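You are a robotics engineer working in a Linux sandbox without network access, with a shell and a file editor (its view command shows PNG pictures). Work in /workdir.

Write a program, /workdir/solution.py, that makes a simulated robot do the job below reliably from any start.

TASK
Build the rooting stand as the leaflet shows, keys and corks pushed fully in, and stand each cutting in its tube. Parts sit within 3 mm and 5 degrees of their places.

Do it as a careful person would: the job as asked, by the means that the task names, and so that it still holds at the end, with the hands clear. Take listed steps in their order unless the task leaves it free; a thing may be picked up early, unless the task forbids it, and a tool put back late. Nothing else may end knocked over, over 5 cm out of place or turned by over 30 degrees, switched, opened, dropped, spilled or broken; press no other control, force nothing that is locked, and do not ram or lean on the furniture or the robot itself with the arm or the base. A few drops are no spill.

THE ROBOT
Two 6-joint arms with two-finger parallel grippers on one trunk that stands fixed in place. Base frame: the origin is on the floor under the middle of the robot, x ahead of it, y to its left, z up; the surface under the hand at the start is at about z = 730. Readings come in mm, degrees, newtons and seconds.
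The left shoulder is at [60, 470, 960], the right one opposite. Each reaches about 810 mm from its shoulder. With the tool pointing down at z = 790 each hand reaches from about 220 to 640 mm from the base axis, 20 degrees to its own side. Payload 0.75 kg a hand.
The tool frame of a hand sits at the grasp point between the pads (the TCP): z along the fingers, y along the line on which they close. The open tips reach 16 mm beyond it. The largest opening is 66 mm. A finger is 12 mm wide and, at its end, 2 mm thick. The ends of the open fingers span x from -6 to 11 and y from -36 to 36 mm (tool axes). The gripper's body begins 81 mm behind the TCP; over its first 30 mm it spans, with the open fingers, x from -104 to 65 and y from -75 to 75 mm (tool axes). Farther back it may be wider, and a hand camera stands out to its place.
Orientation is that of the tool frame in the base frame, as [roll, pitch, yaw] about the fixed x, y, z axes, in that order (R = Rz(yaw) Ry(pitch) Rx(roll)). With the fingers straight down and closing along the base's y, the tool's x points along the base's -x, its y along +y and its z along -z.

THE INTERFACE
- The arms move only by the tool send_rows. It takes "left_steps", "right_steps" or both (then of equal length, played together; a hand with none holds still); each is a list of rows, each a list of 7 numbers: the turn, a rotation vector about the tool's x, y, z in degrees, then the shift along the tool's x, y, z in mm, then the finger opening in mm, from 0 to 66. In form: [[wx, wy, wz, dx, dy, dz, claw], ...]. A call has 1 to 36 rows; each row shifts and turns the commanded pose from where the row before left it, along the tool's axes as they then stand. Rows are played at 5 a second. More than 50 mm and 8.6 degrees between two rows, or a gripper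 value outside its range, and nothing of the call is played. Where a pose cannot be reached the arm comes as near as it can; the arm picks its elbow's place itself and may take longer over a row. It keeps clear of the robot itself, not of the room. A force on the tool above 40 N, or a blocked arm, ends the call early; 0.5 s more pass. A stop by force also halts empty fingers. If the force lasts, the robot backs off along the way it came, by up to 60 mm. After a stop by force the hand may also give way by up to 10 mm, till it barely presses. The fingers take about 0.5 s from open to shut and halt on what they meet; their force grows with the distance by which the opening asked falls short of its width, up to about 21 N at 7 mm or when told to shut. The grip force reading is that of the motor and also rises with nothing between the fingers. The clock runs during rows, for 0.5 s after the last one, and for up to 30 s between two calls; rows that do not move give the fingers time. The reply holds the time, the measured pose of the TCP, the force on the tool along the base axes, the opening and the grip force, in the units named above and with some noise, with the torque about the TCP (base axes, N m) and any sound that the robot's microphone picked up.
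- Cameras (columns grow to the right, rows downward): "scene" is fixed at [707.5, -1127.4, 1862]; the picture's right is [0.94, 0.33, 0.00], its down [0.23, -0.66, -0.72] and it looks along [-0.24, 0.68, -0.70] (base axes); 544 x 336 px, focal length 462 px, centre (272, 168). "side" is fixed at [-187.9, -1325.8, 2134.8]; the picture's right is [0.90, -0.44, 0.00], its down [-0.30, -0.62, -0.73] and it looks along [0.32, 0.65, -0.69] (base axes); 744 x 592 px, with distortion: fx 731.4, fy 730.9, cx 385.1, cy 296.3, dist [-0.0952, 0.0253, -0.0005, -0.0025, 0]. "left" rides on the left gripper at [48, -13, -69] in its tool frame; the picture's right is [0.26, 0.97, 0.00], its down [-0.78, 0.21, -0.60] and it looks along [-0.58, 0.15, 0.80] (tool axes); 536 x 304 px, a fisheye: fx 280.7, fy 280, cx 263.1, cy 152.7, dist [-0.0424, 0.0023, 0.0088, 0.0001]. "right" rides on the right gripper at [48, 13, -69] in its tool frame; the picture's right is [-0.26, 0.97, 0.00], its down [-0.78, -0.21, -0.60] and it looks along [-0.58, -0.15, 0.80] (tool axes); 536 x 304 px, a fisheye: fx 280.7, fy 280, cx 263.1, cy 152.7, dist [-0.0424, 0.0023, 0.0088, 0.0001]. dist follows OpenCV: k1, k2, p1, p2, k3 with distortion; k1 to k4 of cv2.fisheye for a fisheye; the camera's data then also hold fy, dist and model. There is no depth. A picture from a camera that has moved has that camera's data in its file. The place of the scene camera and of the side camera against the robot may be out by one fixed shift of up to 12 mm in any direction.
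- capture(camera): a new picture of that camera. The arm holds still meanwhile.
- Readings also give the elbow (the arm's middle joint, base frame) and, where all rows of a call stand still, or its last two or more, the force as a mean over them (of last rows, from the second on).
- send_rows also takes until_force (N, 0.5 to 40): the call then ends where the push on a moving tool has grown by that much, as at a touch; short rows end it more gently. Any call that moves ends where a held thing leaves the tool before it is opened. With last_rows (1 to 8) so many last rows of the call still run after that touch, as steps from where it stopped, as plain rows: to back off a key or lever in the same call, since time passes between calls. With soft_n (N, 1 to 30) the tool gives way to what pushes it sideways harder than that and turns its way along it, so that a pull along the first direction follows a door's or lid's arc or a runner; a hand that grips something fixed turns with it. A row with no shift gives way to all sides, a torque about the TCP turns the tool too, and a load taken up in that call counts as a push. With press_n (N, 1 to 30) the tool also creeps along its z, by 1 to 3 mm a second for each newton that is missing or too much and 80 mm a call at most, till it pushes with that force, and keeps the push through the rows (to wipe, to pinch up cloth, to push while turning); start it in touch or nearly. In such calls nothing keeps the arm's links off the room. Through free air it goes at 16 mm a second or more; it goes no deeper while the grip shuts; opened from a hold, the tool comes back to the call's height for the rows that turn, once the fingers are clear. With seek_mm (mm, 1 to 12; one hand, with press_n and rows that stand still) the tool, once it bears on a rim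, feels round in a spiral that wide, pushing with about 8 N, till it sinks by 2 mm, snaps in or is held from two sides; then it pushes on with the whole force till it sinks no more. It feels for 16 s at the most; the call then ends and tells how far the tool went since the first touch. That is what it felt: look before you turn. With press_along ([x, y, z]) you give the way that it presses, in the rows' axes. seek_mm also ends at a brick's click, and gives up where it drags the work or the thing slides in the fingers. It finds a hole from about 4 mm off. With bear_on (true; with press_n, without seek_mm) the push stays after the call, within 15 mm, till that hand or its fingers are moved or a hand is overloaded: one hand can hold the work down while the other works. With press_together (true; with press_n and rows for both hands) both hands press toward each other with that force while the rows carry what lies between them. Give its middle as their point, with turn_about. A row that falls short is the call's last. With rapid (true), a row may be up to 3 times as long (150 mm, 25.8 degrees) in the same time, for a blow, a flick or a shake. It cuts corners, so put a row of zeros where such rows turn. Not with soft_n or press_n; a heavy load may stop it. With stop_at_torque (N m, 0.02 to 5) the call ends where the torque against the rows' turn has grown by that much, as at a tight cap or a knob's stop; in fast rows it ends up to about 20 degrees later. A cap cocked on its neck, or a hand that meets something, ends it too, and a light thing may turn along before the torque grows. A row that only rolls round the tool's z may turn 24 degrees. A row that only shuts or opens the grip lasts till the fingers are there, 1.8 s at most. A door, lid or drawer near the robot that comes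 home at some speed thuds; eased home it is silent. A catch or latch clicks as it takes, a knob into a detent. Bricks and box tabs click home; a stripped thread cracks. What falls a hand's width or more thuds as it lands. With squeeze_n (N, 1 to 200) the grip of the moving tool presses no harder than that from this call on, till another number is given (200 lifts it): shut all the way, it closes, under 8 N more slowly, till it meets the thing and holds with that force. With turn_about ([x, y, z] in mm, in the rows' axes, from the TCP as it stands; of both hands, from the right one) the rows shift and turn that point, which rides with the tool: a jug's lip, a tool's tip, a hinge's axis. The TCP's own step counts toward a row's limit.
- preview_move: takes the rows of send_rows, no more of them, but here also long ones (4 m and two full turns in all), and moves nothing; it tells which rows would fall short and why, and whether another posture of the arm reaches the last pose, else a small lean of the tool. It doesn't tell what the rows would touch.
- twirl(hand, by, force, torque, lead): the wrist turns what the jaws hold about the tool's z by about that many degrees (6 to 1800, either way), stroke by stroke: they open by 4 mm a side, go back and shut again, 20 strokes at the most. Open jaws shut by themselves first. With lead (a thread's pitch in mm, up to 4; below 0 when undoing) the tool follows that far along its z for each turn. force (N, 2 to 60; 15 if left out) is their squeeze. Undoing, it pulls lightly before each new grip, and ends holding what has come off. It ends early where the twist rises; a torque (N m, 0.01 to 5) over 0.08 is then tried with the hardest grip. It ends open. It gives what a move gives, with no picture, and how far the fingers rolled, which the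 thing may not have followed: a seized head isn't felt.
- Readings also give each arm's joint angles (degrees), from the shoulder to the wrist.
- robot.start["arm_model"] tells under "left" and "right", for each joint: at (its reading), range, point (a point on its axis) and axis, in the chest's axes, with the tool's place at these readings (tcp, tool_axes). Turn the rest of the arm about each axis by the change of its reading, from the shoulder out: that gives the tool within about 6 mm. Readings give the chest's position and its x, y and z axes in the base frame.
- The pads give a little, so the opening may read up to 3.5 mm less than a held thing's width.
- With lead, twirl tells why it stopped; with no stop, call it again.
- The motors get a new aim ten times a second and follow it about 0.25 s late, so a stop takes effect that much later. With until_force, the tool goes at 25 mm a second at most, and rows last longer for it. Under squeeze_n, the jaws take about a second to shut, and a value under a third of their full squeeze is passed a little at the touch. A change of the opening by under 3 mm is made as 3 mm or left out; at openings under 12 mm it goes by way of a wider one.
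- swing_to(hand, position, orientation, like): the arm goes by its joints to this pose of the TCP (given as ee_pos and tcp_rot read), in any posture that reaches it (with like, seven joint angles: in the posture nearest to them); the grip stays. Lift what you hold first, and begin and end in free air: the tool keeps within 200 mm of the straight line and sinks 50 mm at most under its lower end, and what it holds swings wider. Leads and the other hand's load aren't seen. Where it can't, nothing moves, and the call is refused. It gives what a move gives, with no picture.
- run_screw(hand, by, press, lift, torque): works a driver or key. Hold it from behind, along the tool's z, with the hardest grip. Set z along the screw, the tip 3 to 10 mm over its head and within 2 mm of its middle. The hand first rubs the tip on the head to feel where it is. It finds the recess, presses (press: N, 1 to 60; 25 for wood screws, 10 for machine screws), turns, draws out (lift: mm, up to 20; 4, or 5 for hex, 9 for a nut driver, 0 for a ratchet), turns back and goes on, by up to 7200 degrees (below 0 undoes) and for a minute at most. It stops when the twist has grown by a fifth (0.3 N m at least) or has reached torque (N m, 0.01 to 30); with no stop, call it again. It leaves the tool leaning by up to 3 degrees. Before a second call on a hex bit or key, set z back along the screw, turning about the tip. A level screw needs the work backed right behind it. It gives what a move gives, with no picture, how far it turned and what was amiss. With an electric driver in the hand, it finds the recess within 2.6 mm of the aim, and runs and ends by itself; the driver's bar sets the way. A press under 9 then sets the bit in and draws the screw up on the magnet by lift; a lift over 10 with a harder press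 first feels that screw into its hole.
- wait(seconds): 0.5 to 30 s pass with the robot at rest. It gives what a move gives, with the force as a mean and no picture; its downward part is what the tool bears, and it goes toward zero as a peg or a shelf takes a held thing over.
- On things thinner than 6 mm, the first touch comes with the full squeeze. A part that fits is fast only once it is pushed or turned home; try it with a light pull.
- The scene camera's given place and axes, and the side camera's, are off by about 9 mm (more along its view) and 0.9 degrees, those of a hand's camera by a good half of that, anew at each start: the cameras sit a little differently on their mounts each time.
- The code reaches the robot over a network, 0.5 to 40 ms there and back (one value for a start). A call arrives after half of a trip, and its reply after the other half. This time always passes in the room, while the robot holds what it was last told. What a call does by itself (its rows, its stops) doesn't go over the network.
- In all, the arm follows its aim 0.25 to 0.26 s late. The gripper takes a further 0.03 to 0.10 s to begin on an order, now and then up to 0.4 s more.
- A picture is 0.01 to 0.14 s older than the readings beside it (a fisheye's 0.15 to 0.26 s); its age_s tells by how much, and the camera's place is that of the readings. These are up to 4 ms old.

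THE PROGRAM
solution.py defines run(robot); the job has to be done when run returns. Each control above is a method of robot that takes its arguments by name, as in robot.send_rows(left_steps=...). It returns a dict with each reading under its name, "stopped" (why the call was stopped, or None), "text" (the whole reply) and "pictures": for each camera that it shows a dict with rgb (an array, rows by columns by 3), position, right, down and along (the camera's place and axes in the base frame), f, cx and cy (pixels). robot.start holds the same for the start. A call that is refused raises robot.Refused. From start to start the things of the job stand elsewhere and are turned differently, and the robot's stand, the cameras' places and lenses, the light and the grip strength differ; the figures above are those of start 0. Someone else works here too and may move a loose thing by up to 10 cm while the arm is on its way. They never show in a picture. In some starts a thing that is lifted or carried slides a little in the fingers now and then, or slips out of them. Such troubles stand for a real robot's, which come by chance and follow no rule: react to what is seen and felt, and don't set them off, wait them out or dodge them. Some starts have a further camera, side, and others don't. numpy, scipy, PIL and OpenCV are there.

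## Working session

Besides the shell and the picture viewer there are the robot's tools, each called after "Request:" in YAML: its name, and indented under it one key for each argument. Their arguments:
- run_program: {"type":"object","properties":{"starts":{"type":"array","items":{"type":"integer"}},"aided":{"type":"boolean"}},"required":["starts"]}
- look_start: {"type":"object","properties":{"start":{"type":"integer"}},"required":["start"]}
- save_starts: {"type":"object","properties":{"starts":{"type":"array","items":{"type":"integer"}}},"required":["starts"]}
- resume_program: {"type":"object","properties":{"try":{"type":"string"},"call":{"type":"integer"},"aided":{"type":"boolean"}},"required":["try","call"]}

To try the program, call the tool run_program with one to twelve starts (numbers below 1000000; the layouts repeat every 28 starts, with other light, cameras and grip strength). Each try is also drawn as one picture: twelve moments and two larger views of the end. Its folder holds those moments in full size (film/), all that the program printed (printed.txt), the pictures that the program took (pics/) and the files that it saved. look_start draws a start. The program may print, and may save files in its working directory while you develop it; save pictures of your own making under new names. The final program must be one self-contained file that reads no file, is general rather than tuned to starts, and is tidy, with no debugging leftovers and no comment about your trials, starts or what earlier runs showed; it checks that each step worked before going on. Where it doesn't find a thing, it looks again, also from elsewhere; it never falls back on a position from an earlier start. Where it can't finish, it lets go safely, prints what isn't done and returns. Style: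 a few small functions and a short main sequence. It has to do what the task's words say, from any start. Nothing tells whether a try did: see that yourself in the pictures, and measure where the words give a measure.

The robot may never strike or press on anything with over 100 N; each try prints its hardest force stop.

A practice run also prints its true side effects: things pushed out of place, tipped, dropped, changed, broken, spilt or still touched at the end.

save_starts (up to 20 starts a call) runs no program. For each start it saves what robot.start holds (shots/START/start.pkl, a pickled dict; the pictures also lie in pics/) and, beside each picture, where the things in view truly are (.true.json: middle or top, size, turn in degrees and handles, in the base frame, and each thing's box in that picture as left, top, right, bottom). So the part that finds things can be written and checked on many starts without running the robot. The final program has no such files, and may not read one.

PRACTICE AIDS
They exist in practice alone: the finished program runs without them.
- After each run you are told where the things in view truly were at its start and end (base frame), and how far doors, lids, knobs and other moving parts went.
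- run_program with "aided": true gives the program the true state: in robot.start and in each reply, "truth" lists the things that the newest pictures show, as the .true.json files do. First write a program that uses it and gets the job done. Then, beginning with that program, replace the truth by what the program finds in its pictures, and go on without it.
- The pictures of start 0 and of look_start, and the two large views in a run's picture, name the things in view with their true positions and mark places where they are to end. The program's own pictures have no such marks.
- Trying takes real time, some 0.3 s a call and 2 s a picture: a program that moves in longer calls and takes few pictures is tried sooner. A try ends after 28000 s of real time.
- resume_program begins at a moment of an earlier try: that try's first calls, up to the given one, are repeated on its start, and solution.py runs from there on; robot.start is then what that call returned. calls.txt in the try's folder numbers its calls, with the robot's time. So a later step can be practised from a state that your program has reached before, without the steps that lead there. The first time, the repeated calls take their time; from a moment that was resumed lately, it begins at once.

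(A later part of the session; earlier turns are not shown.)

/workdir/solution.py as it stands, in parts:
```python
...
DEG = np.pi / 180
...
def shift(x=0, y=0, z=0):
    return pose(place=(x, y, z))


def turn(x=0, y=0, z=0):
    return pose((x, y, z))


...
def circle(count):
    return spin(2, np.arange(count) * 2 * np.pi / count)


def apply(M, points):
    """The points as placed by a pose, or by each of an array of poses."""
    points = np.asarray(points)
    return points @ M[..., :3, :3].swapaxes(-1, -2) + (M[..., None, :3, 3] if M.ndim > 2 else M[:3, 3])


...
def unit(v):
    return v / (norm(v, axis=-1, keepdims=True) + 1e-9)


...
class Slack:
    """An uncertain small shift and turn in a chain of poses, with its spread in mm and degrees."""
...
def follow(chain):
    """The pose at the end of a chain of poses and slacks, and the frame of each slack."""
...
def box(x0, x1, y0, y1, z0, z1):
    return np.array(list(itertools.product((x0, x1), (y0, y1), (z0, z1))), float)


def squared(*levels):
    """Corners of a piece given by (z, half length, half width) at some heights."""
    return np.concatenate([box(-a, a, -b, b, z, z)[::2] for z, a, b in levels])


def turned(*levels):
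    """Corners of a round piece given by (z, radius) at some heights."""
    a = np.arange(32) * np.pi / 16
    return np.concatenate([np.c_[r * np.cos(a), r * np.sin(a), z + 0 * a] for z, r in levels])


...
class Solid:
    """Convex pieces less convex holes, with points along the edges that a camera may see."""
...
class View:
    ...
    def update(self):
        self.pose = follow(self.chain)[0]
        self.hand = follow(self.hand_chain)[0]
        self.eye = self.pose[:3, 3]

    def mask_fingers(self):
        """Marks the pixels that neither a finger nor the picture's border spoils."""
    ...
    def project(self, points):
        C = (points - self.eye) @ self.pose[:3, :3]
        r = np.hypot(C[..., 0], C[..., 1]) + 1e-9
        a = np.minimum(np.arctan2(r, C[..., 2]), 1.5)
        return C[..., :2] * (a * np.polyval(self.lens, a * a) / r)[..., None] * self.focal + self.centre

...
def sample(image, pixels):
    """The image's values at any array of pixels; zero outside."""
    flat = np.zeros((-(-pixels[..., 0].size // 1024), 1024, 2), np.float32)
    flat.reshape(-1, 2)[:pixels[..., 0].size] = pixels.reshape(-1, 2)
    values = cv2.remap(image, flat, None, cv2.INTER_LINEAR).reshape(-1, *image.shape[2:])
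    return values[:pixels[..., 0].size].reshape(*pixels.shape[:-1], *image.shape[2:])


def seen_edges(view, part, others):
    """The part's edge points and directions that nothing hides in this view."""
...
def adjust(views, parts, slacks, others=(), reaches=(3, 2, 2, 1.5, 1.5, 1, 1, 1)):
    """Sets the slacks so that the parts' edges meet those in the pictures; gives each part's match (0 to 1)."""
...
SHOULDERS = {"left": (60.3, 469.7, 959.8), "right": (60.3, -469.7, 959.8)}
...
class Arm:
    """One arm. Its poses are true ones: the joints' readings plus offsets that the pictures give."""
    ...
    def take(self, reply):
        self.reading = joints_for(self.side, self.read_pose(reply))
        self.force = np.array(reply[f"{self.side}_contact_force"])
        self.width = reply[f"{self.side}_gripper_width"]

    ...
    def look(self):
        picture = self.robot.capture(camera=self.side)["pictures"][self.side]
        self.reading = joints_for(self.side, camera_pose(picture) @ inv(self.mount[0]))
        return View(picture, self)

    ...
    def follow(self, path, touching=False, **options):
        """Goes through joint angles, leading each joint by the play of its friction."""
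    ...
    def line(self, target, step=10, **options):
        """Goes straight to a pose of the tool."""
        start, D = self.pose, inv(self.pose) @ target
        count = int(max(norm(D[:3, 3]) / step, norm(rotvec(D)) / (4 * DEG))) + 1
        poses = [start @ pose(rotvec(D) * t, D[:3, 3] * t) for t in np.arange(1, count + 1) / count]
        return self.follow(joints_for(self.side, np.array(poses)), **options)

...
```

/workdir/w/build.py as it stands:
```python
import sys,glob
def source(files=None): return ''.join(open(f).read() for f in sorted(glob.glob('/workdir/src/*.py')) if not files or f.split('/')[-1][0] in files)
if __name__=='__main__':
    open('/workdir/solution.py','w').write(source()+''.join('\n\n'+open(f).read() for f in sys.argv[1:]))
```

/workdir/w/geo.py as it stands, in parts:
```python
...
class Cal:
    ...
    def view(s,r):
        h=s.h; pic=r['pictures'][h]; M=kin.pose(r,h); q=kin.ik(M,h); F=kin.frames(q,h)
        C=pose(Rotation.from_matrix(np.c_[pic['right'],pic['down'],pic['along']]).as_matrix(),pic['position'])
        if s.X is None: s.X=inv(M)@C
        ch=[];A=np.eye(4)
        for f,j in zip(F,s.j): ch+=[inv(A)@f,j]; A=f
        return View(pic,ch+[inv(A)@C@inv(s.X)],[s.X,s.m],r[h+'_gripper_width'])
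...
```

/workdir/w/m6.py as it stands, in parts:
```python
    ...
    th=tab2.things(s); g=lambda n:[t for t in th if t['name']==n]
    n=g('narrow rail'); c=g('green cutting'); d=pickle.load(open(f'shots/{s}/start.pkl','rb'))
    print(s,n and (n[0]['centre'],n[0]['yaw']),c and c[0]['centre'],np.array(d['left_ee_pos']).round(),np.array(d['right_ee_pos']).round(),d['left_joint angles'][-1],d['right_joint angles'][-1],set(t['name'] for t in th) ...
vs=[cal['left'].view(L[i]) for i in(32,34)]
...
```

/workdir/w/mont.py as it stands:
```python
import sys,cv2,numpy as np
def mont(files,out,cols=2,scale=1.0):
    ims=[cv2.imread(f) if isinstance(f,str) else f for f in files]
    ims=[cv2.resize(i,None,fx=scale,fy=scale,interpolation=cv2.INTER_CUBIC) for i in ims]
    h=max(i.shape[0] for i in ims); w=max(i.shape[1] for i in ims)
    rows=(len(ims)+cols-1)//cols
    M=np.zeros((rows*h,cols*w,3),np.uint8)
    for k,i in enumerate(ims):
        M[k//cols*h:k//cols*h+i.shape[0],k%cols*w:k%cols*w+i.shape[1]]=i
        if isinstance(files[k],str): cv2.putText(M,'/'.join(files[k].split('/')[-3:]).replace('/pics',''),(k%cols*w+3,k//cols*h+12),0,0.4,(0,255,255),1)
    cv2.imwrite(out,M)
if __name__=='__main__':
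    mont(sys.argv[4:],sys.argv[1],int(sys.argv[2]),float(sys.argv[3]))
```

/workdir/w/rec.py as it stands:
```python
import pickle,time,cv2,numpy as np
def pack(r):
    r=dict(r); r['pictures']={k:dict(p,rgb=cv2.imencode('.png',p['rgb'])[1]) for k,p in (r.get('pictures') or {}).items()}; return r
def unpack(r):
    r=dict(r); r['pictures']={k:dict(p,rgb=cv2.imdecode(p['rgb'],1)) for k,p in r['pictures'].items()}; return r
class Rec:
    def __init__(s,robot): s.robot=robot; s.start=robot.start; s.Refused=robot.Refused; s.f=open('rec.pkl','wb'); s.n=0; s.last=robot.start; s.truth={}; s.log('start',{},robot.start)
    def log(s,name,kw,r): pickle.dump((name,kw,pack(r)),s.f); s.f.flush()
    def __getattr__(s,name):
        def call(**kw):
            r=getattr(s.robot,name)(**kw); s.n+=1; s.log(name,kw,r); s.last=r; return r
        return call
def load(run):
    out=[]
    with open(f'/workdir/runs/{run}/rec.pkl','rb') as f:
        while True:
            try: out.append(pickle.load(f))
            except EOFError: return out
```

View /workdir/w/a.png

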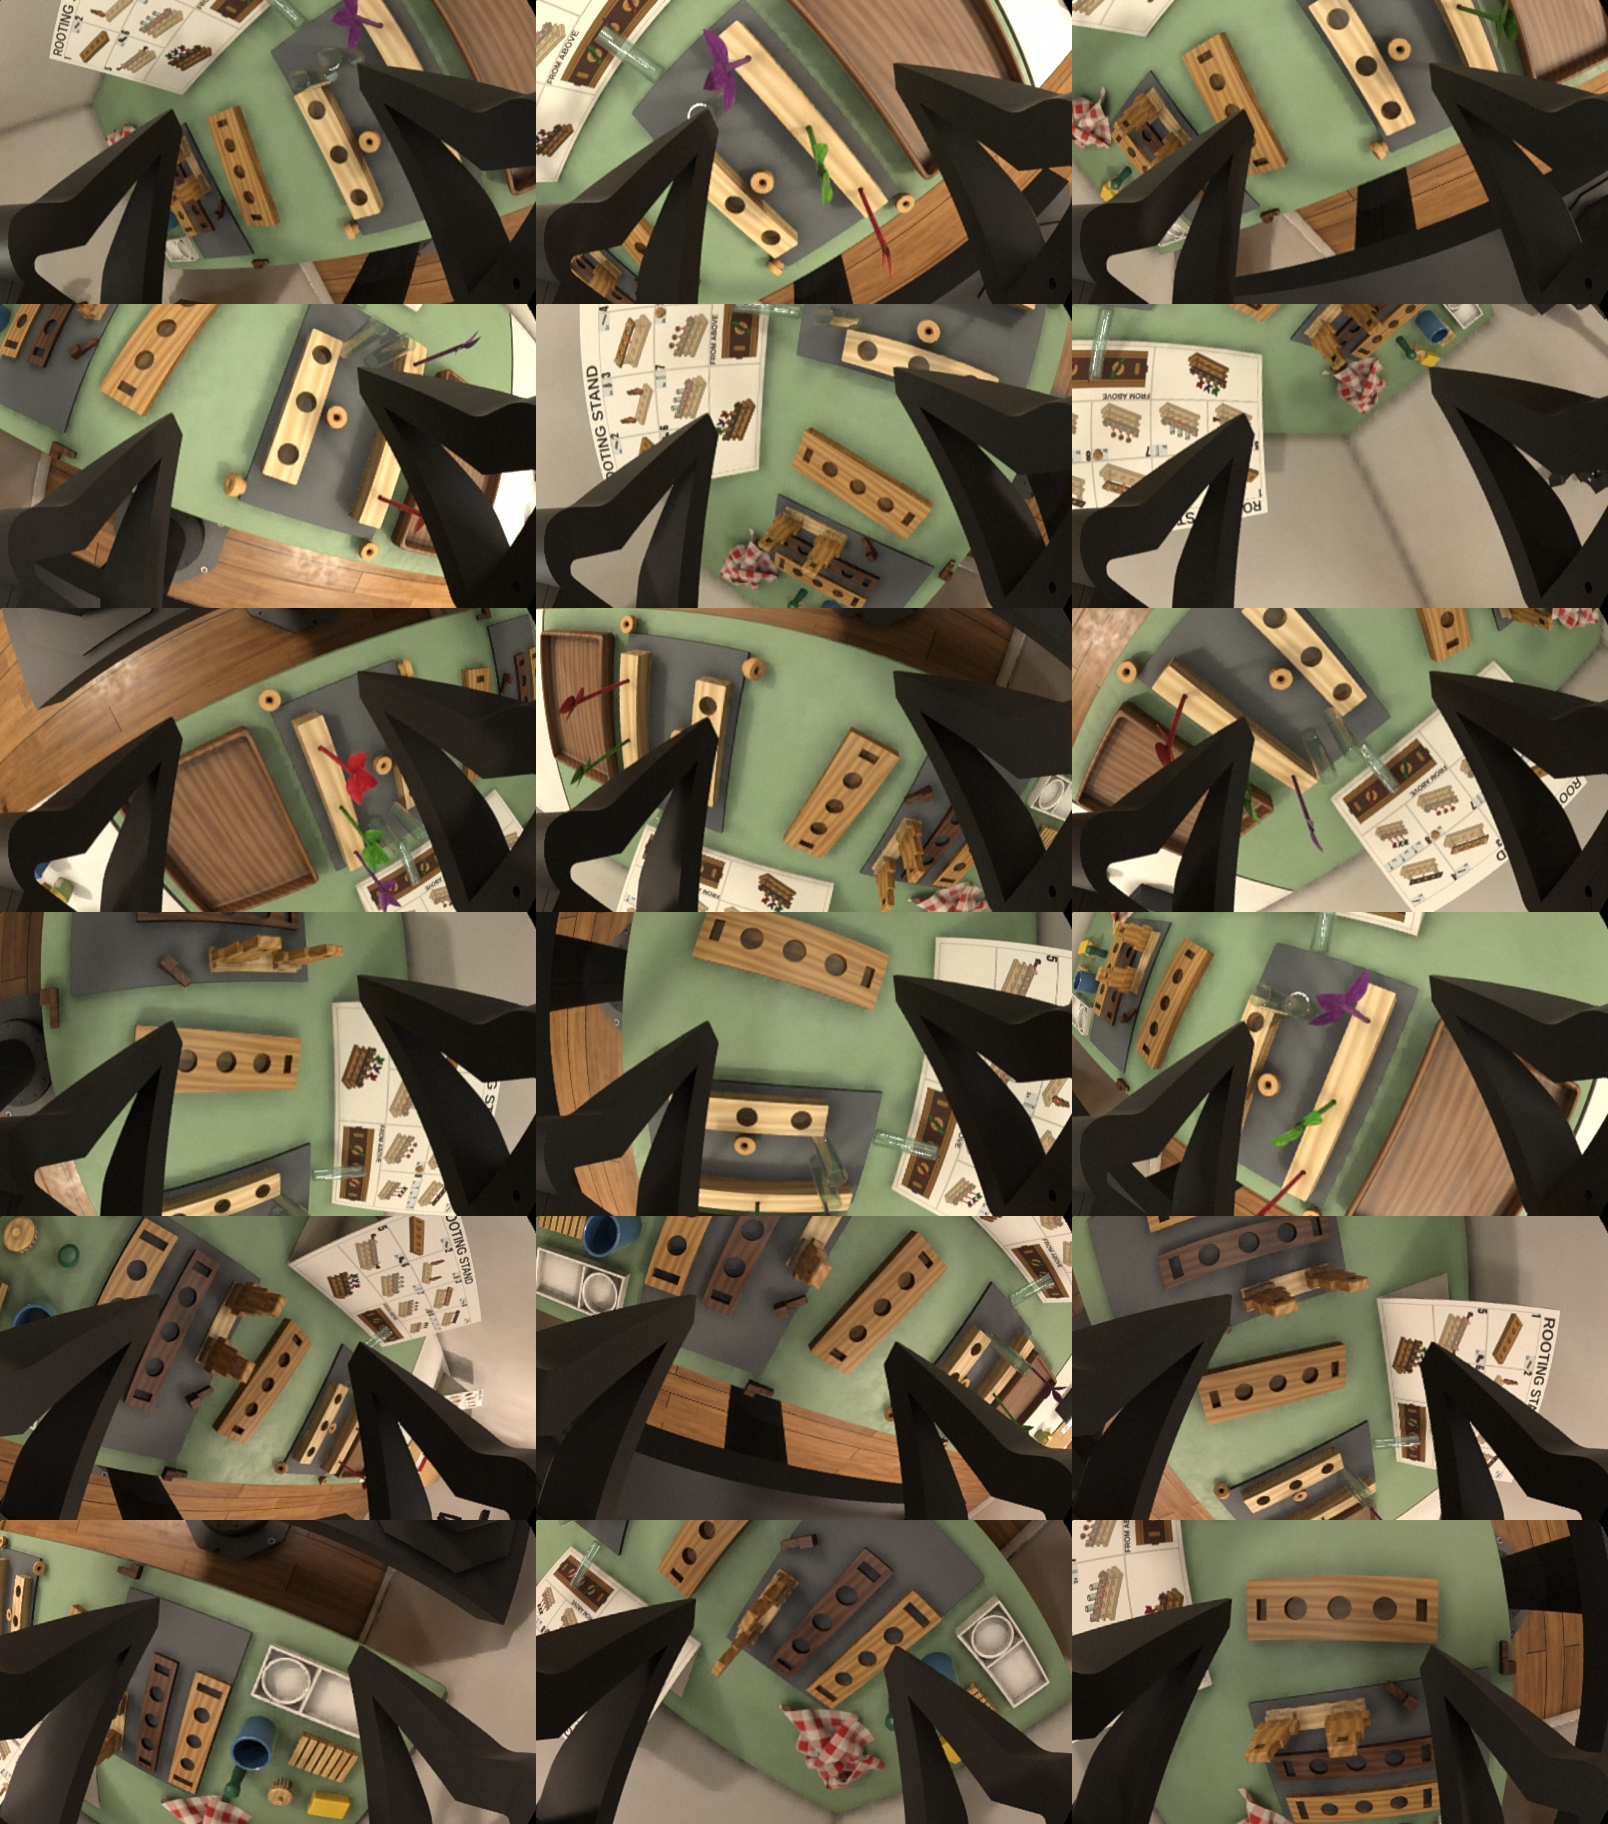

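```bash
cd /workdir
cat > src/b_parts.py <<'E'


# ---------------------------------------------------------------- parts

SOCKETS = (-52, 0, 52)
MORTISES = (-95, 95)
FINGER_PIECES = [np.r_[box(-.5, 9.6, -.6, .2, 14.4, 14.4), box(-16, 18, 3.4, 20.5, -30, -30)],
                 np.r_[box(-16, 18, 3.4, 20.5, -30, -30), box(-27, 29, 3.4, 27, -60, -50)]]


def finger_poses(opening):
    return [shift(y=side * opening / 2) @ np.diag([1, side, 1, 1]) for side in (1, -1)]


def plate(width, height, slot, depth):
    sockets = [turned((max(height - 12, 0), 13.4), (height, 13.4)) + [x, 0, 0] for x in SOCKETS]
    slots = [box(x - 6.45, x + 6.45, -slot / 2, slot / 2, height - depth, height) for x in MORTISES]
    return Solid([box(-115, 115, -width / 2, width / 2, 0, height)], sockets + slots)


class Kind:
    """What like parts share. A part's origin is the middle of its foot, as it stands when fitted."""

    def __init__(self, name, colour, solid, symmetry=1, bulk=None):
        self.name, self.colour, self.solid, self.bulk = name, colour, solid, bulk or solid
        self.glass = colour == "glass"
        self.symmetries = circle(symmetry)
        self.middle = (solid.low + solid.high) / 2


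BASE = Kind("base", "wood", plate(76, 20, 26.7, 15), 2)
WIDE_RAIL = Kind("wide rail", "wood", plate(54, 10, 38.7, 10), 2)
NARROW_RAIL = Kind("narrow rail", "dark wood", plate(44, 10, 26.7, 10), 2)
UPRIGHT = Kind("upright", "wood", Solid(
    [squared((0, 4.5, 11.5), (2, 6, 13), (98.8, 6, 13), (100.8, 4.4, 11.4)), box(-6, 6, -26, 26, 14.4, 36.4),
     box(-6, 6, -19, 19, 30, 69)], [box(-6, 6, -5.55, 5.55, 80, 91.1)]), 2)
KEY = Kind("key", "dark wood", Solid(
    [box(-22.3, -5.8, -6.8, 6.8, 0, 21.8), np.r_[box(-7, 20.8, -5, 5, 0, 9.9), box(22.3, 22.3, -3.5, 3.5, 1.3, 8.5)]]))
TUBE = Kind("tube", "glass", Solid([turned((0, 9), (5, 12.8), (100, 12.8))]), 24)
CORK = Kind("cork", "wood", Solid(
    [turned((0, 8.5), (12.2, 11.3)), turned((12, 14.4), (21, 14.4))], [turned((17, 3.7), (21, 5.8))]), 24)
STEM = turned((0, 2.8), (142, 2.8))
LEAVES = squared((126, 8, 4), (150, 27, 5), (176, 4, 4))
CUTTINGS = [Kind(f"{c} cutting", c, Solid([STEM]), 2, Solid([STEM, LEAVES])) for c in ("green", "purple", "red")]
LEFT_MAT = Kind("mat with the holder", "grey", Solid(
    [box(-164, 164, -107.5, 107.5, 0, 8), box(6, 138, -95, -63, 7, 13)]
    + [box(x - 19.5, x + 19.5, -91.7, -66.3, 12, 27) for x in (28, 116)]))
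RIGHT_MAT = Kind("mat with the racks", "grey", Solid(
    [box(-164.5, 164.5, -104.5, 104.5, 0, 8), box(-119.4, 80.6, 47.4, 91.4, 7, 34), box(-139, 139, -84.5, -48.3, 7, 44.5)],
    [turned((12, 13.4), (34, 13.4)) + [x - 19.4, 69.4, 0] for x in (-68, 0, 68)]))


class Part:
    """A thing that lies loose, or that is carried by an arm or by another part."""

    def __init__(self, kind, M):
        self.kind, self.solid = kind, kind.solid
        self.put(M)

    def put(self, M, holder=None, mm=(4, 4, 2), degrees=(1, 1, 4), pivot=None):
        """Sets the pose, and how far it may be out along and about the pivot's axes."""
        pivot = shift(*apply(M, self.kind.middle)) if pivot is None else pivot
        self.holder, self.slack = holder, Slack(mm, degrees)
        self.links = [inv(holder.pose) @ pivot if holder else pivot, self.slack, inv(pivot) @ M]

    def chain_in(self, view):
        if self.holder is view.arm:
            return view.hand_chain + self.links
        return self.chain

    def pose_in(self, view):
        return follow(self.chain_in(view))[0]

    @property
    def chain(self):
        return (self.holder.chain if self.holder else []) + self.links

    @property
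    def pose(self):
        return follow(self.chain)[0]

    @property
    def middle(self):
        return apply(self.pose, self.kind.middle)
E
cat > w/off.py <<'E'
# offline helpers
import sys,pickle,time,types,os,glob; sys.path.insert(0,'/workdir/w')
import rec,build
from mont import mont
exec(compile(build.source(),'solution_src','exec'))
np.set_printoptions(precision=2,suppress=True,linewidth=170)
class Stub:
    def __init__(s,start): s.start=start
    def capture(s,camera): return s.next
KN={'stand base':BASE,'wide rail':WIDE_RAIL,'narrow rail':NARROW_RAIL,'stand upright':UPRIGHT,'tenon key':KEY,'rooting tube':TUBE,'cork collar':CORK,**{k.name:k for k in CUTTINGS}}
def survey_run(s): return sorted(glob.glob(f'/workdir/runs/00[789]_start{s}'))[-1].split('/')[-1]
def load_views(run,n=None):
    L=rec.load(run); robot=Stub(rec.unpack(L[0][2])); arms={s:Arm(robot,s) for s in SHOULDERS}; views=[]; truth={}
    for name,kw,r in L[1:]:
        if name=='capture':
            robot.next=rec.unpack(r); views.append(arms[kw['camera']].look()); views[-1].truth=r.get('truth')
            for t in r.get('truth') or []: truth[(t['name'],tuple(t['centre']))]=t
            if len(views)==n: break
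        elif 'left_ee_pos' in r:
            for a in arms.values(): a.take(r)
    return arms,views,list(truth.values())
def truth_part(t):
    k=KN[t['name']]; c=k.middle if k not in CUTTINGS else (k.bulk.low+k.bulk.high)/2
    return Part(k,shift(*t['centre'])@turn(z=t['yaw']*DEG)@shift(*-c))
def draw(v,parts,scale=2,gamma=.7):
    im=cv2.resize((255*(np.clip(v.rgb[...,::-1],0,255)/255)**gamma).astype(np.uint8),None,fx=scale,fy=scale,interpolation=cv2.INTER_CUBIC)
    for p in parts:
        P,_=seen_edges(v,p,parts)
        for u in (v.project(apply(p.pose_in(v),P))+.5)*scale-.5: cv2.circle(im,(int(round(u[0])),int(round(u[1]))),1 if scale>2 else 0,(255,255,0),-1)
    return im
def crop(v,parts,c,r=45,scale=4):
    im=draw(v,parts,scale); u=(v.project(np.array(c,float))*scale).astype(int); im=cv2.copyMakeBorder(im,*[r*scale]*4,0)
    return im[max(u[1],0):max(u[1],0)+2*r*scale,max(u[0],0):max(u[0],0)+2*r*scale]
def ortho(v,M,xr,yr,ppm=5,gamma=.7,tick=10):
    x,y=np.meshgrid(np.arange(*xr,1/ppm),np.arange(yr[1],yr[0],-1/ppm)); uv=v.project(apply(M,np.stack([x,y,0*x],-1).reshape(-1,3))).reshape(*x.shape,2).astype(np.float32)
    im=cv2.remap((255*(v.rgb[...,::-1]/255)**gamma).astype(np.uint8),uv[...,0],uv[...,1],cv2.INTER_CUBIC)
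    for t in range(int(np.ceil(xr[0]/tick))*tick,int(xr[1]),tick):
        X=int((t-xr[0])*ppm); cv2.line(im,(X,0),(X,8),(255,255,0)); cv2.putText(im,str(t),(X-8,18),0,.3,(255,255,0))
    for t in range(int(np.ceil(yr[0]/tick))*tick,int(yr[1]),tick):
        Y=int((yr[1]-t)*ppm); cv2.line(im,(0,Y),(8,Y),(255,255,0)); cv2.putText(im,str(t),(10,Y+3),0,.3,(255,255,0))
    return im
def calvec(a): return np.r_[[s.x.sum()/DEG for s in a.offsets],a.mount[1].x[:3],a.mount[1].x[3:]/DEG]
E
cat > w/c1.py <<'E'
exec(open('/workdir/w/off.py').read())
from scipy.optimize import least_squares
def greenness(v):
    g=np.log(v.rgb+8); return (np.clip((g[...,1]-np.maximum(g[...,0],g[...,2])-.04)/.06,0,1)).astype(np.float32)
def rough(arms,views):
    grid=np.mgrid[230:720:9,-480:480:9,735:736].reshape(3,-1).T.astype(float)
    slacks=[s for a in arms for s in(*a.offsets,a.mount[1])]; free=[(s,i) for s in slacks for i in np.flatnonzero(s.spread)]
    for blur in(8,4,2):
        ims=[cv2.GaussianBlur(greenness(v),(0,0),blur) for v in views]
        ok=np.array([(sample(cv2.erode(v.free,np.ones((25,25),np.uint8)),v.project(grid))>0)&(unit(v.eye-grid)[:,2]>.6) for v in views]); ok&=ok.sum(0)>1
        def res(x):
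            for (s,i),a in zip(free,x): s.x[i]=a*s.spread[i]
            V=np.zeros(ok.shape)
            for k,v in enumerate(views): v.update(); V[k,ok[k]]=sample(ims[k],v.project(grid[ok[k]]))
            return np.r_[(V-V.sum(0)/np.maximum(ok.sum(0),1))[ok],x*.5]
        x=np.array([s.x[i]/s.spread[i] for s,i in free])
        for it in range(3):
            r=res(x); J=np.array([res(x+e)-r for e in np.eye(len(x))*.3])/.3; w=1/(1+(r/.3)**2); w[-len(x):]=1
            x=x-np.linalg.solve((J*w)@J.T,(J*w)@r)
        res(x)
        for v in views: v.mask_fingers()
for s in map(int,sys.argv[1:]):
    arms,views,truth=load_views(survey_run(s)); t0=time.time(); rough(list(arms.values()),views); t1=time.time()
    c0=[calvec(a) for a in arms.values()]; g=np.array([[450,0,740.],[450,-250,740],[450,250,740]]); U0=[v.project(g) for v in views]
    parts=[truth_part(t) for t in truth if t['name'] in('stand base','wide rail','narrow rail','stand upright')]
    u=[p for p in parts if p.kind is UPRIGHT]; lm=shift(*(u[0].middle+u[1].middle)[:2]/2,730)@pose(u[0].pose[:3,:3])@turn(z=np.pi/2)@shift(-72,79)
    gc=[t for t in truth if t['name']=='green cutting'][0]; rm=shift(*gc['centre'][:2],730)@turn(z=(gc['yaw']+30)*DEG)@shift(2.7,67.7)
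    parts+=[Part(LEFT_MAT,lm),Part(RIGHT_MAT,rm)]
    for p in parts: p.put(p.pose,mm=(4,4,.2) if p.kind in(LEFT_MAT,RIGHT_MAT) else(2,2,.2),degrees=(.02,.02,2) if p.kind is not UPRIGHT else 1)
    sl=[x for a in arms.values() for x in(*a.offsets,a.mount[1])]+[p.slack for p in parts]
    adjust(views,parts,sl,reaches=(5,4,3,3,2,2))
    for v in views: v.mask_fingers()
    m=adjust(views,parts,sl+[v.hand_slack for v in views],reaches=(1.5,1,1))
    print(s,'t',round(t1-t0),round(time.time()-t1),np.array(list(m.values())),'rough px',np.median([norm(v.project(g)-u,axis=1) for v,u in zip(views,U0)],0),'slack',np.std([v.hand_slack.x for v in views],0)*[1,1,1,57,57,57])
    for a,c in zip(arms.values(),c0): print('  ',calvec(a),'\n     ',c-calvec(a))
    print('  ',np.array([p.slack.x[:3] for p in parts]).ravel())
    pickle.dump(dict(cal={h:[x.x for x in(*a.offsets,a.mount[1])] for h,a in arms.items()},hs=[v.hand_slack.x for v in views],parts=[(p.kind.name,p.pose) for p in parts]),open(f'w/cal_{s}.pkl','wb'))
E
export OMP_NUM_THREADS=1 OPENBLAS_NUM_THREADS=1; (python3 w/c1.py 1 2 3 > /tmp/o1 2>&1 & python3 w/c1.py 4 5 8 > /tmp/o2 2>&1; wait); cat /tmp/o1 /tmp/o2
```

```text
1 t 3 3 [0.41 0.44 0.4  0.38 0.4  0.42 0.44] rough px [3.05 2.94 2.49] slack [0.3  0.41 0.46 0.06 0.06 0.09]
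   [ 0.36 -0.3  -1.3   1.28  2.9   3.58 12.16  1.61 -1.22 -0.37  0.34  0.2 ] 
      [ 0.02 -0.37  0.06  0.13  0.43  1.52 -1.78  2.71  6.71  0.9   0.82 -1.18]
   [-0.27 -1.11  0.69  1.73  1.54  1.32  2.48  1.24  3.55  0.48  0.77  0.58] 
      [ 0.34  0.92 -1.25  0.12  0.8   1.55  8.15 -1.28 -2.34 -0.03  0.06 -1.34]
   [-2.4   1.6  -0.07 -2.26 -0.06  0.05 -1.19 -0.9  -0.1  -1.79 -3.72  0.17  1.42  3.6  -0.05 -2.57  3.58  0.06 -0.88 -2.03 -0.11]
2 t 3 3 [0.63 0.61 0.6  0.56 0.68 0.63 0.62] rough px [11.39 12.68  9.9 ] slack [0.48 0.44 0.67 0.13 0.16 0.12]
   [-0.53 -0.1   0.41 -0.49 -4.73 -0.87  2.14  1.6  -3.27 -0.34  0.04 -0.02] 
      [-0.26  0.73 -0.45 -0.65  2.1   1.43  2.33  2.45  3.32  0.24  0.4  -0.58]
   [ 0.07  0.98 -1.26 -0.17  0.53  0.39  9.03  8.69  5.01  1.21  0.19  0.06] 
      [ 1.26  0.78 -0.17  0.37  0.56  5.94  7.02  9.49  4.21  1.31  1.9  -3.95]
   [10.45 -4.21 -0.15 11.21 -2.48 -0.09 11.3  -2.97 -0.23 11.78  1.2  -0.16 11.31 -2.59  0.33 11.12 -2.74  0.54  8.38 -2.9   0.02]
3 t 2 3 [0.44 0.52 0.45 0.72 0.7  0.58 0.48] rough px [2.72 5.07 3.6 ] slack [0.28 0.24 0.28 0.1  0.09 0.11]
   [-0.78  0.85 -0.71  1.47  2.68 -1.1   1.1  -0.56 -1.33 -0.49  0.01 -0.03] 
      [-0.5   0.35 -0.24  0.05  0.11  3.    3.59  3.84  4.52  0.81  0.84 -1.68]
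   [-0.48  1.16 -1.02  1.71  0.8   0.57 21.26 17.21 10.79  1.85  0.09 -0.15] 
      [-0.02  0.91 -0.94 -0.04  0.6   6.46  2.3   5.57 -0.66  1.    2.82 -4.63]
   [-4.27  2.22 -0.43 -5.27  1.43  0.17 -2.27  2.71 -0.12 -6.85 -1.83  0.21 -7.89 -2.05 -0.16 -8.46 -2.94  0.04  0.77 -2.51  0.28]
4 t 3 3 [0.8  0.76 0.76 0.81 0.81 0.77 0.81] rough px [2.71 4.22 2.19] slack [0.38 0.26 0.21 0.11 0.08 0.09]
   [ 1.22  0.04  0.07 -3.07 -1.17  0.63  2.68  0.68 -0.51 -0.24 -0.09 -0.08] 
      [ 0.09  1.18 -1.09  0.28  0.75  3.36 -0.7   6.35 -0.23  0.65  1.7  -2.56]
   [-0.7   0.03 -0.15  2.02 -0.78  0.12  2.31 -2.2  -0.44 -0.31  0.09  0.04] 
      [ 0.4   0.43 -0.55 -0.07  0.39  2.75  4.76  7.71  3.86  1.03  0.71 -1.66]
   [ 3.97  0.05 -0.04  3.65  0.28  0.01  3.67  0.57 -0.13  3.4   0.96  0.21  3.5   0.77  0.04  3.14  0.13 -0.08  3.36  0.14  0.09]
5 t 3 3 [0.8  0.76 0.77 0.78 0.79 0.73 0.8 ] rough px [2.91 4.55 1.36] slack [0.34 0.36 0.26 0.11 0.09 0.16]
   [-0.05  0.03 -0.08 -0.02 -1.61 -4.2  -4.58  0.48 -1.2  -0.15 -0.08 -0.1 ] 
      [-0.25  1.46 -1.18  0.2   0.69  3.42  1.43  3.97 -0.27  0.3   1.44 -2.59]
   [ 0.23  0.08 -0.17 -0.28 -1.97 -0.32 -3.47  1.43 -6.02  0.08 -0.1  -0.04] 
      [ 0.37  0.7  -0.66  0.    0.49  3.8   2.27  6.59  3.71  0.72  1.67 -2.47]
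   [ 6.21  0.08 -0.14  5.68  0.3  -0.04  5.78 -0.04 -0.16  4.59  1.83  0.04  5.13  1.01 -0.23  4.79 -1.22  0.45  6.63 -0.86  0.15]
8 t 3 3 [0.45 0.52 0.46 0.54 0.55 0.49 0.53] rough px [3.83 4.83 3.45] slack [0.35 0.32 0.38 0.09 0.07 0.09]
   [-0.64  0.83 -0.69 -2.27 -0.97  2.72  2.45 -1.56  6.8  -0.11  0.48  0.39] 
      [-0.39  0.13  0.47  0.08 -0.11  1.39  2.67  5.3   1.29  0.63  0.26 -1.51]
   [ 0.04  0.81  0.04 -0.14 -1.04  3.29  9.34 15.75  6.15  0.61  0.42  0.29] 
      [ 0.67  1.37 -1.24 -0.11  0.53  6.59  4.37  7.2   1.74  0.96  2.65 -4.23]
   [-0.4  -5.65  0.22  2.86  0.48  0.14  4.14 -1.93  0.09  0.87 -3.91  0.15 -0.54 -5.23  0.36 -2.05 -5.6  -0.3   0.42 -5.76 -0.52]
```

```bash
cd /workdir; cat > w/c2.py <<'E'
exec(open('/workdir/w/off.py').read())
BLOCK=Kind('block','wood',Solid([box(-115,115,-38,38,0,20)]))
for s in map(int,sys.argv[1:]):
    rng=np.random.default_rng(s)
    arms,views,truth=load_views(survey_run(s)); t0=time.time(); cs=[x for a in arms.values() for x in(*a.offsets,a.mount[1])]
    b=[truth_part(t) for t in truth if t['name']=='stand base'][0]; M0=b.pose; b.put(M0@pose((0,0,rng.normal()*.05),np.r_[rng.normal(size=2)*7,0]),mm=(15,15,.2),degrees=(.02,.02,6))
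    b.solid=BLOCK.solid; m1=adjust(views,[b],cs+[b.slack],reaches=(14,14,12,10,10,8,6,6,5))[b]; b.solid=BASE.solid
    for v in views: v.mask_fingers()
    m2=adjust(views,[b],cs+[b.slack],reaches=(4,3,3,2,2,1.5))[b]; t1=time.time()
    c0=[calvec(a) for a in arms.values()]; g=np.array([[450,0,740.],[450,-250,740],[450,250,740]]); U0=[v.project(g) for v in views]
    parts=[truth_part(t) for t in truth if t['name'] in('stand base','wide rail','narrow rail','stand upright')]
    u=[p for p in parts if p.kind is UPRIGHT]; lm=shift(*(u[0].middle+u[1].middle)[:2]/2,730)@pose(u[0].pose[:3,:3])@turn(z=np.pi/2)@shift(-72,79)
    gc=[t for t in truth if t['name']=='green cutting'][0]; rm=shift(*gc['centre'][:2],730)@turn(z=(gc['yaw']+30)*DEG)@shift(2.7,67.7)
    parts+=[Part(LEFT_MAT,lm),Part(RIGHT_MAT,rm)]; D=b.pose@inv(M0)
    for p in parts: p.put(p.pose,mm=(8,8,.2),degrees=(.02,.02,2) if p.kind is not UPRIGHT else 1); p.slack.x[:3]=D[:3,:3]@M0[:3,3]+D[:3,3]-M0[:3,3]
    sl=cs+[p.slack for p in parts]
    adjust(views,parts,sl,reaches=(4,3,3,2,2,2))
    for v in views: v.mask_fingers()
    m=adjust(views,parts,sl+[v.hand_slack for v in views],reaches=(1.5,1,1,1,1,1))
    print(s,'t',round(t1-t0),round(time.time()-t1),round(m1,2),round(m2,2),np.array(list(m.values())),'rough px',np.median([norm(v.project(g)-u,axis=1) for v,u in zip(views,U0)],0),'slack',np.std([v.hand_slack.x for v in views],0)*[1,1,1,57,57,57])
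    for a,c in zip(arms.values(),c0): print('  ',calvec(a))
    print('  ',np.mean([p.slack.x[:3] for p in parts],0),np.std([p.slack.x[:3] for p in parts],0))
    pickle.dump(dict(cal={h:[x.x for x in(*a.offsets,a.mount[1])] for h,a in arms.items()},hs=[v.hand_slack.x for v in views],parts=[(p.kind.name,p.pose) for p in parts]),open(f'w/cal_{s}.pkl','wb'))
E
export OMP_NUM_THREADS=1 OPENBLAS_NUM_THREADS=1; (python3 w/c2.py 1 2 3 4 5 > /tmp/o1 2>&1 & python3 w/c2.py 6 7 8 9 10 > /tmp/o2 2>&1; wait); cat /tmp/o1 /tmp/o2
```

```text
1 t 1 4 0.49 0.77 [0.78 0.69 0.71 0.75 0.76 0.66 0.76] rough px [1.6  1.55 1.17] slack [0.34 0.34 0.38 0.08 0.1  0.11]
   [ 0.72  0.03 -0.02 -1.39  1.53  0.77  1.73 -2.75 -6.06 -0.6   0.23  0.17]
   [-0.43 -0.09  0.21  1.23  1.2   1.86  2.7   4.11 14.2  -0.03  0.48  0.37]
   [-4.27  0.35  0.02] [0.39 0.81 0.23]
2 t 1 4 0.46 0.63 [0.64 0.66 0.63 0.63 0.63 0.63 0.65] rough px [5.11 4.73 4.02] slack [0.53 0.37 0.68 0.11 0.08 0.17]
   [-1.15  0.43  0.8  -0.5  -4.04 -0.61 -1.94  4.23 -2.61 -0.04  0.35  0.27]
   [ 0.01 -0.12  0.31 -0.12 -0.58 -0.84  3.69  0.87  6.6  -0.09  0.16  0.06]
   [-0.3  -1.6   0.02] [0.89 0.86 0.26]
3 t 1 4 0.52 0.77 [0.81 0.73 0.74 0.8  0.8  0.75 0.8 ] rough px [2.36 2.68 1.78] slack [0.46 0.19 0.29 0.1  0.11 0.14]
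   [ 0.58  0.37  0.07  1.44  2.26 -1.68 -1.49 -1.32 -1.3  -0.61  0.07  0.03]
   [  0.4   -0.06  -0.22   1.65  -1.88  -3.63   4.72  -3.5  -10.4   -0.45   0.26   0.06]
   [-3.28  7.34  0.  ] [2.93 0.69 0.19]
4 t 1 4 0.47 0.76 [0.8  0.76 0.77 0.81 0.81 0.77 0.81] rough px [1.25 1.28 0.92] slack [0.37 0.28 0.2  0.12 0.09 0.09]
   [ 1.25  0.05  0.01 -3.07 -1.18  0.68  2.78  0.49 -0.08 -0.24 -0.08 -0.08]
   [-0.72  0.05 -0.21  2.01 -0.78  0.11  2.31 -2.31 -0.23 -0.32  0.08  0.04]
   [4.17 0.33 0.01] [0.22 0.25 0.11]
5 t 1 5 0.48 0.75 [0.81 0.76 0.76 0.79 0.8  0.73 0.81] rough px [1.7  1.56 1.9 ] slack [0.34 0.39 0.29 0.11 0.1  0.16]
   [ 0.02  0.16 -0.28 -0.04 -1.56 -4.11 -4.26  0.49 -0.97 -0.14 -0.09 -0.11]
   [ 0.18  0.13 -0.29 -0.29 -1.96 -0.33 -3.47  1.3  -5.71  0.08 -0.1  -0.05]
   [6.6  0.05 0.  ] [0.63 0.9  0.2 ]
6 t 1 4 0.52 0.74 [0.82 0.76 0.76 0.79 0.8  0.76 0.81] rough px [9.1  9.2  7.78] slack [0.24 0.26 0.2  0.07 0.07 0.08]
   [-0.29  0.52 -0.56  1.61  2.06 -3.69  2.12  0.26 -4.53  0.22  0.62  0.36]
   [ 1.14  0.05  0.04 -2.35  0.3  -1.79 -0.52  1.91 -0.04  0.    0.32  0.2 ]
   [-5.12  2.21 -0.  ] [0.65 0.42 0.1 ]
7 t 1 4 0.5 0.71 [0.8  0.74 0.74 0.79 0.8  0.75 0.8 ] rough px [4.23 4.13 3.99] slack [0.48 0.28 0.32 0.1  0.11 0.13]
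   [ 1.59 -0.02  0.14 -3.22  0.18  0.72  4.14 -5.43 -6.22  0.17  0.26  0.16]
   [-0.8  -0.11 -0.1   2.81 -0.34 -2.93  1.29  2.82 -4.39 -0.49  0.15  0.03]
   [0.61 1.16 0.04] [0.89 0.42 0.14]
8 t 1 4 0.47 0.64 [0.66 0.65 0.66 0.7  0.73 0.6  0.59] rough px [1.32 1.22 1.49] slack [0.33 0.27 0.26 0.07 0.09 0.09]
   [ 1.45  0.3  -0.39 -2.33 -1.6   2.1   1.55 -0.86  6.69  0.13  0.24  0.21]
   [ 0.14 -0.71 -0.12 -1.52 -1.76 -1.06  4.68  5.88 -3.83  0.41 -0.41 -0.38]
   [11.03  3.18 -0.02] [2.17 1.08 0.16]
9 t 1 5 0.48 0.65 [0.67 0.56 0.54 0.52 0.56 0.59 0.66] rough px [3.64 4.81 2.64] slack [0.4  0.28 0.41 0.09 0.12 0.17]
   [  0.67   0.42   0.37  -1.51  -0.38   1.67 -10.88  -1.88  -2.28  -0.41   0.71   0.69]
   [ -0.29  -0.46   0.23   1.04  -1.31   2.47   3.54  -0.67 -11.3    0.     0.35   0.28]
   [5.54 0.68 0.  ] [1.   1.33 0.49]
10 t 1 4 0.54 0.71 [0.8  0.75 0.75 0.79 0.8  0.75 0.79] rough px [4.57 4.33 4.81] slack [0.41 0.33 0.25 0.13 0.12 0.12]
   [-2.12  0.48 -0.43  5.88 -1.05 -0.25 -2.56 -3.31  0.61 -0.28  0.28  0.23]
   [-0.47 -0.08  0.12  1.89 -0.83 -1.63  2.3  -3.73 -5.56 -0.49  0.12  0.03]
   [3.27 1.52 0.01] [0.7  0.4  0.12]
```

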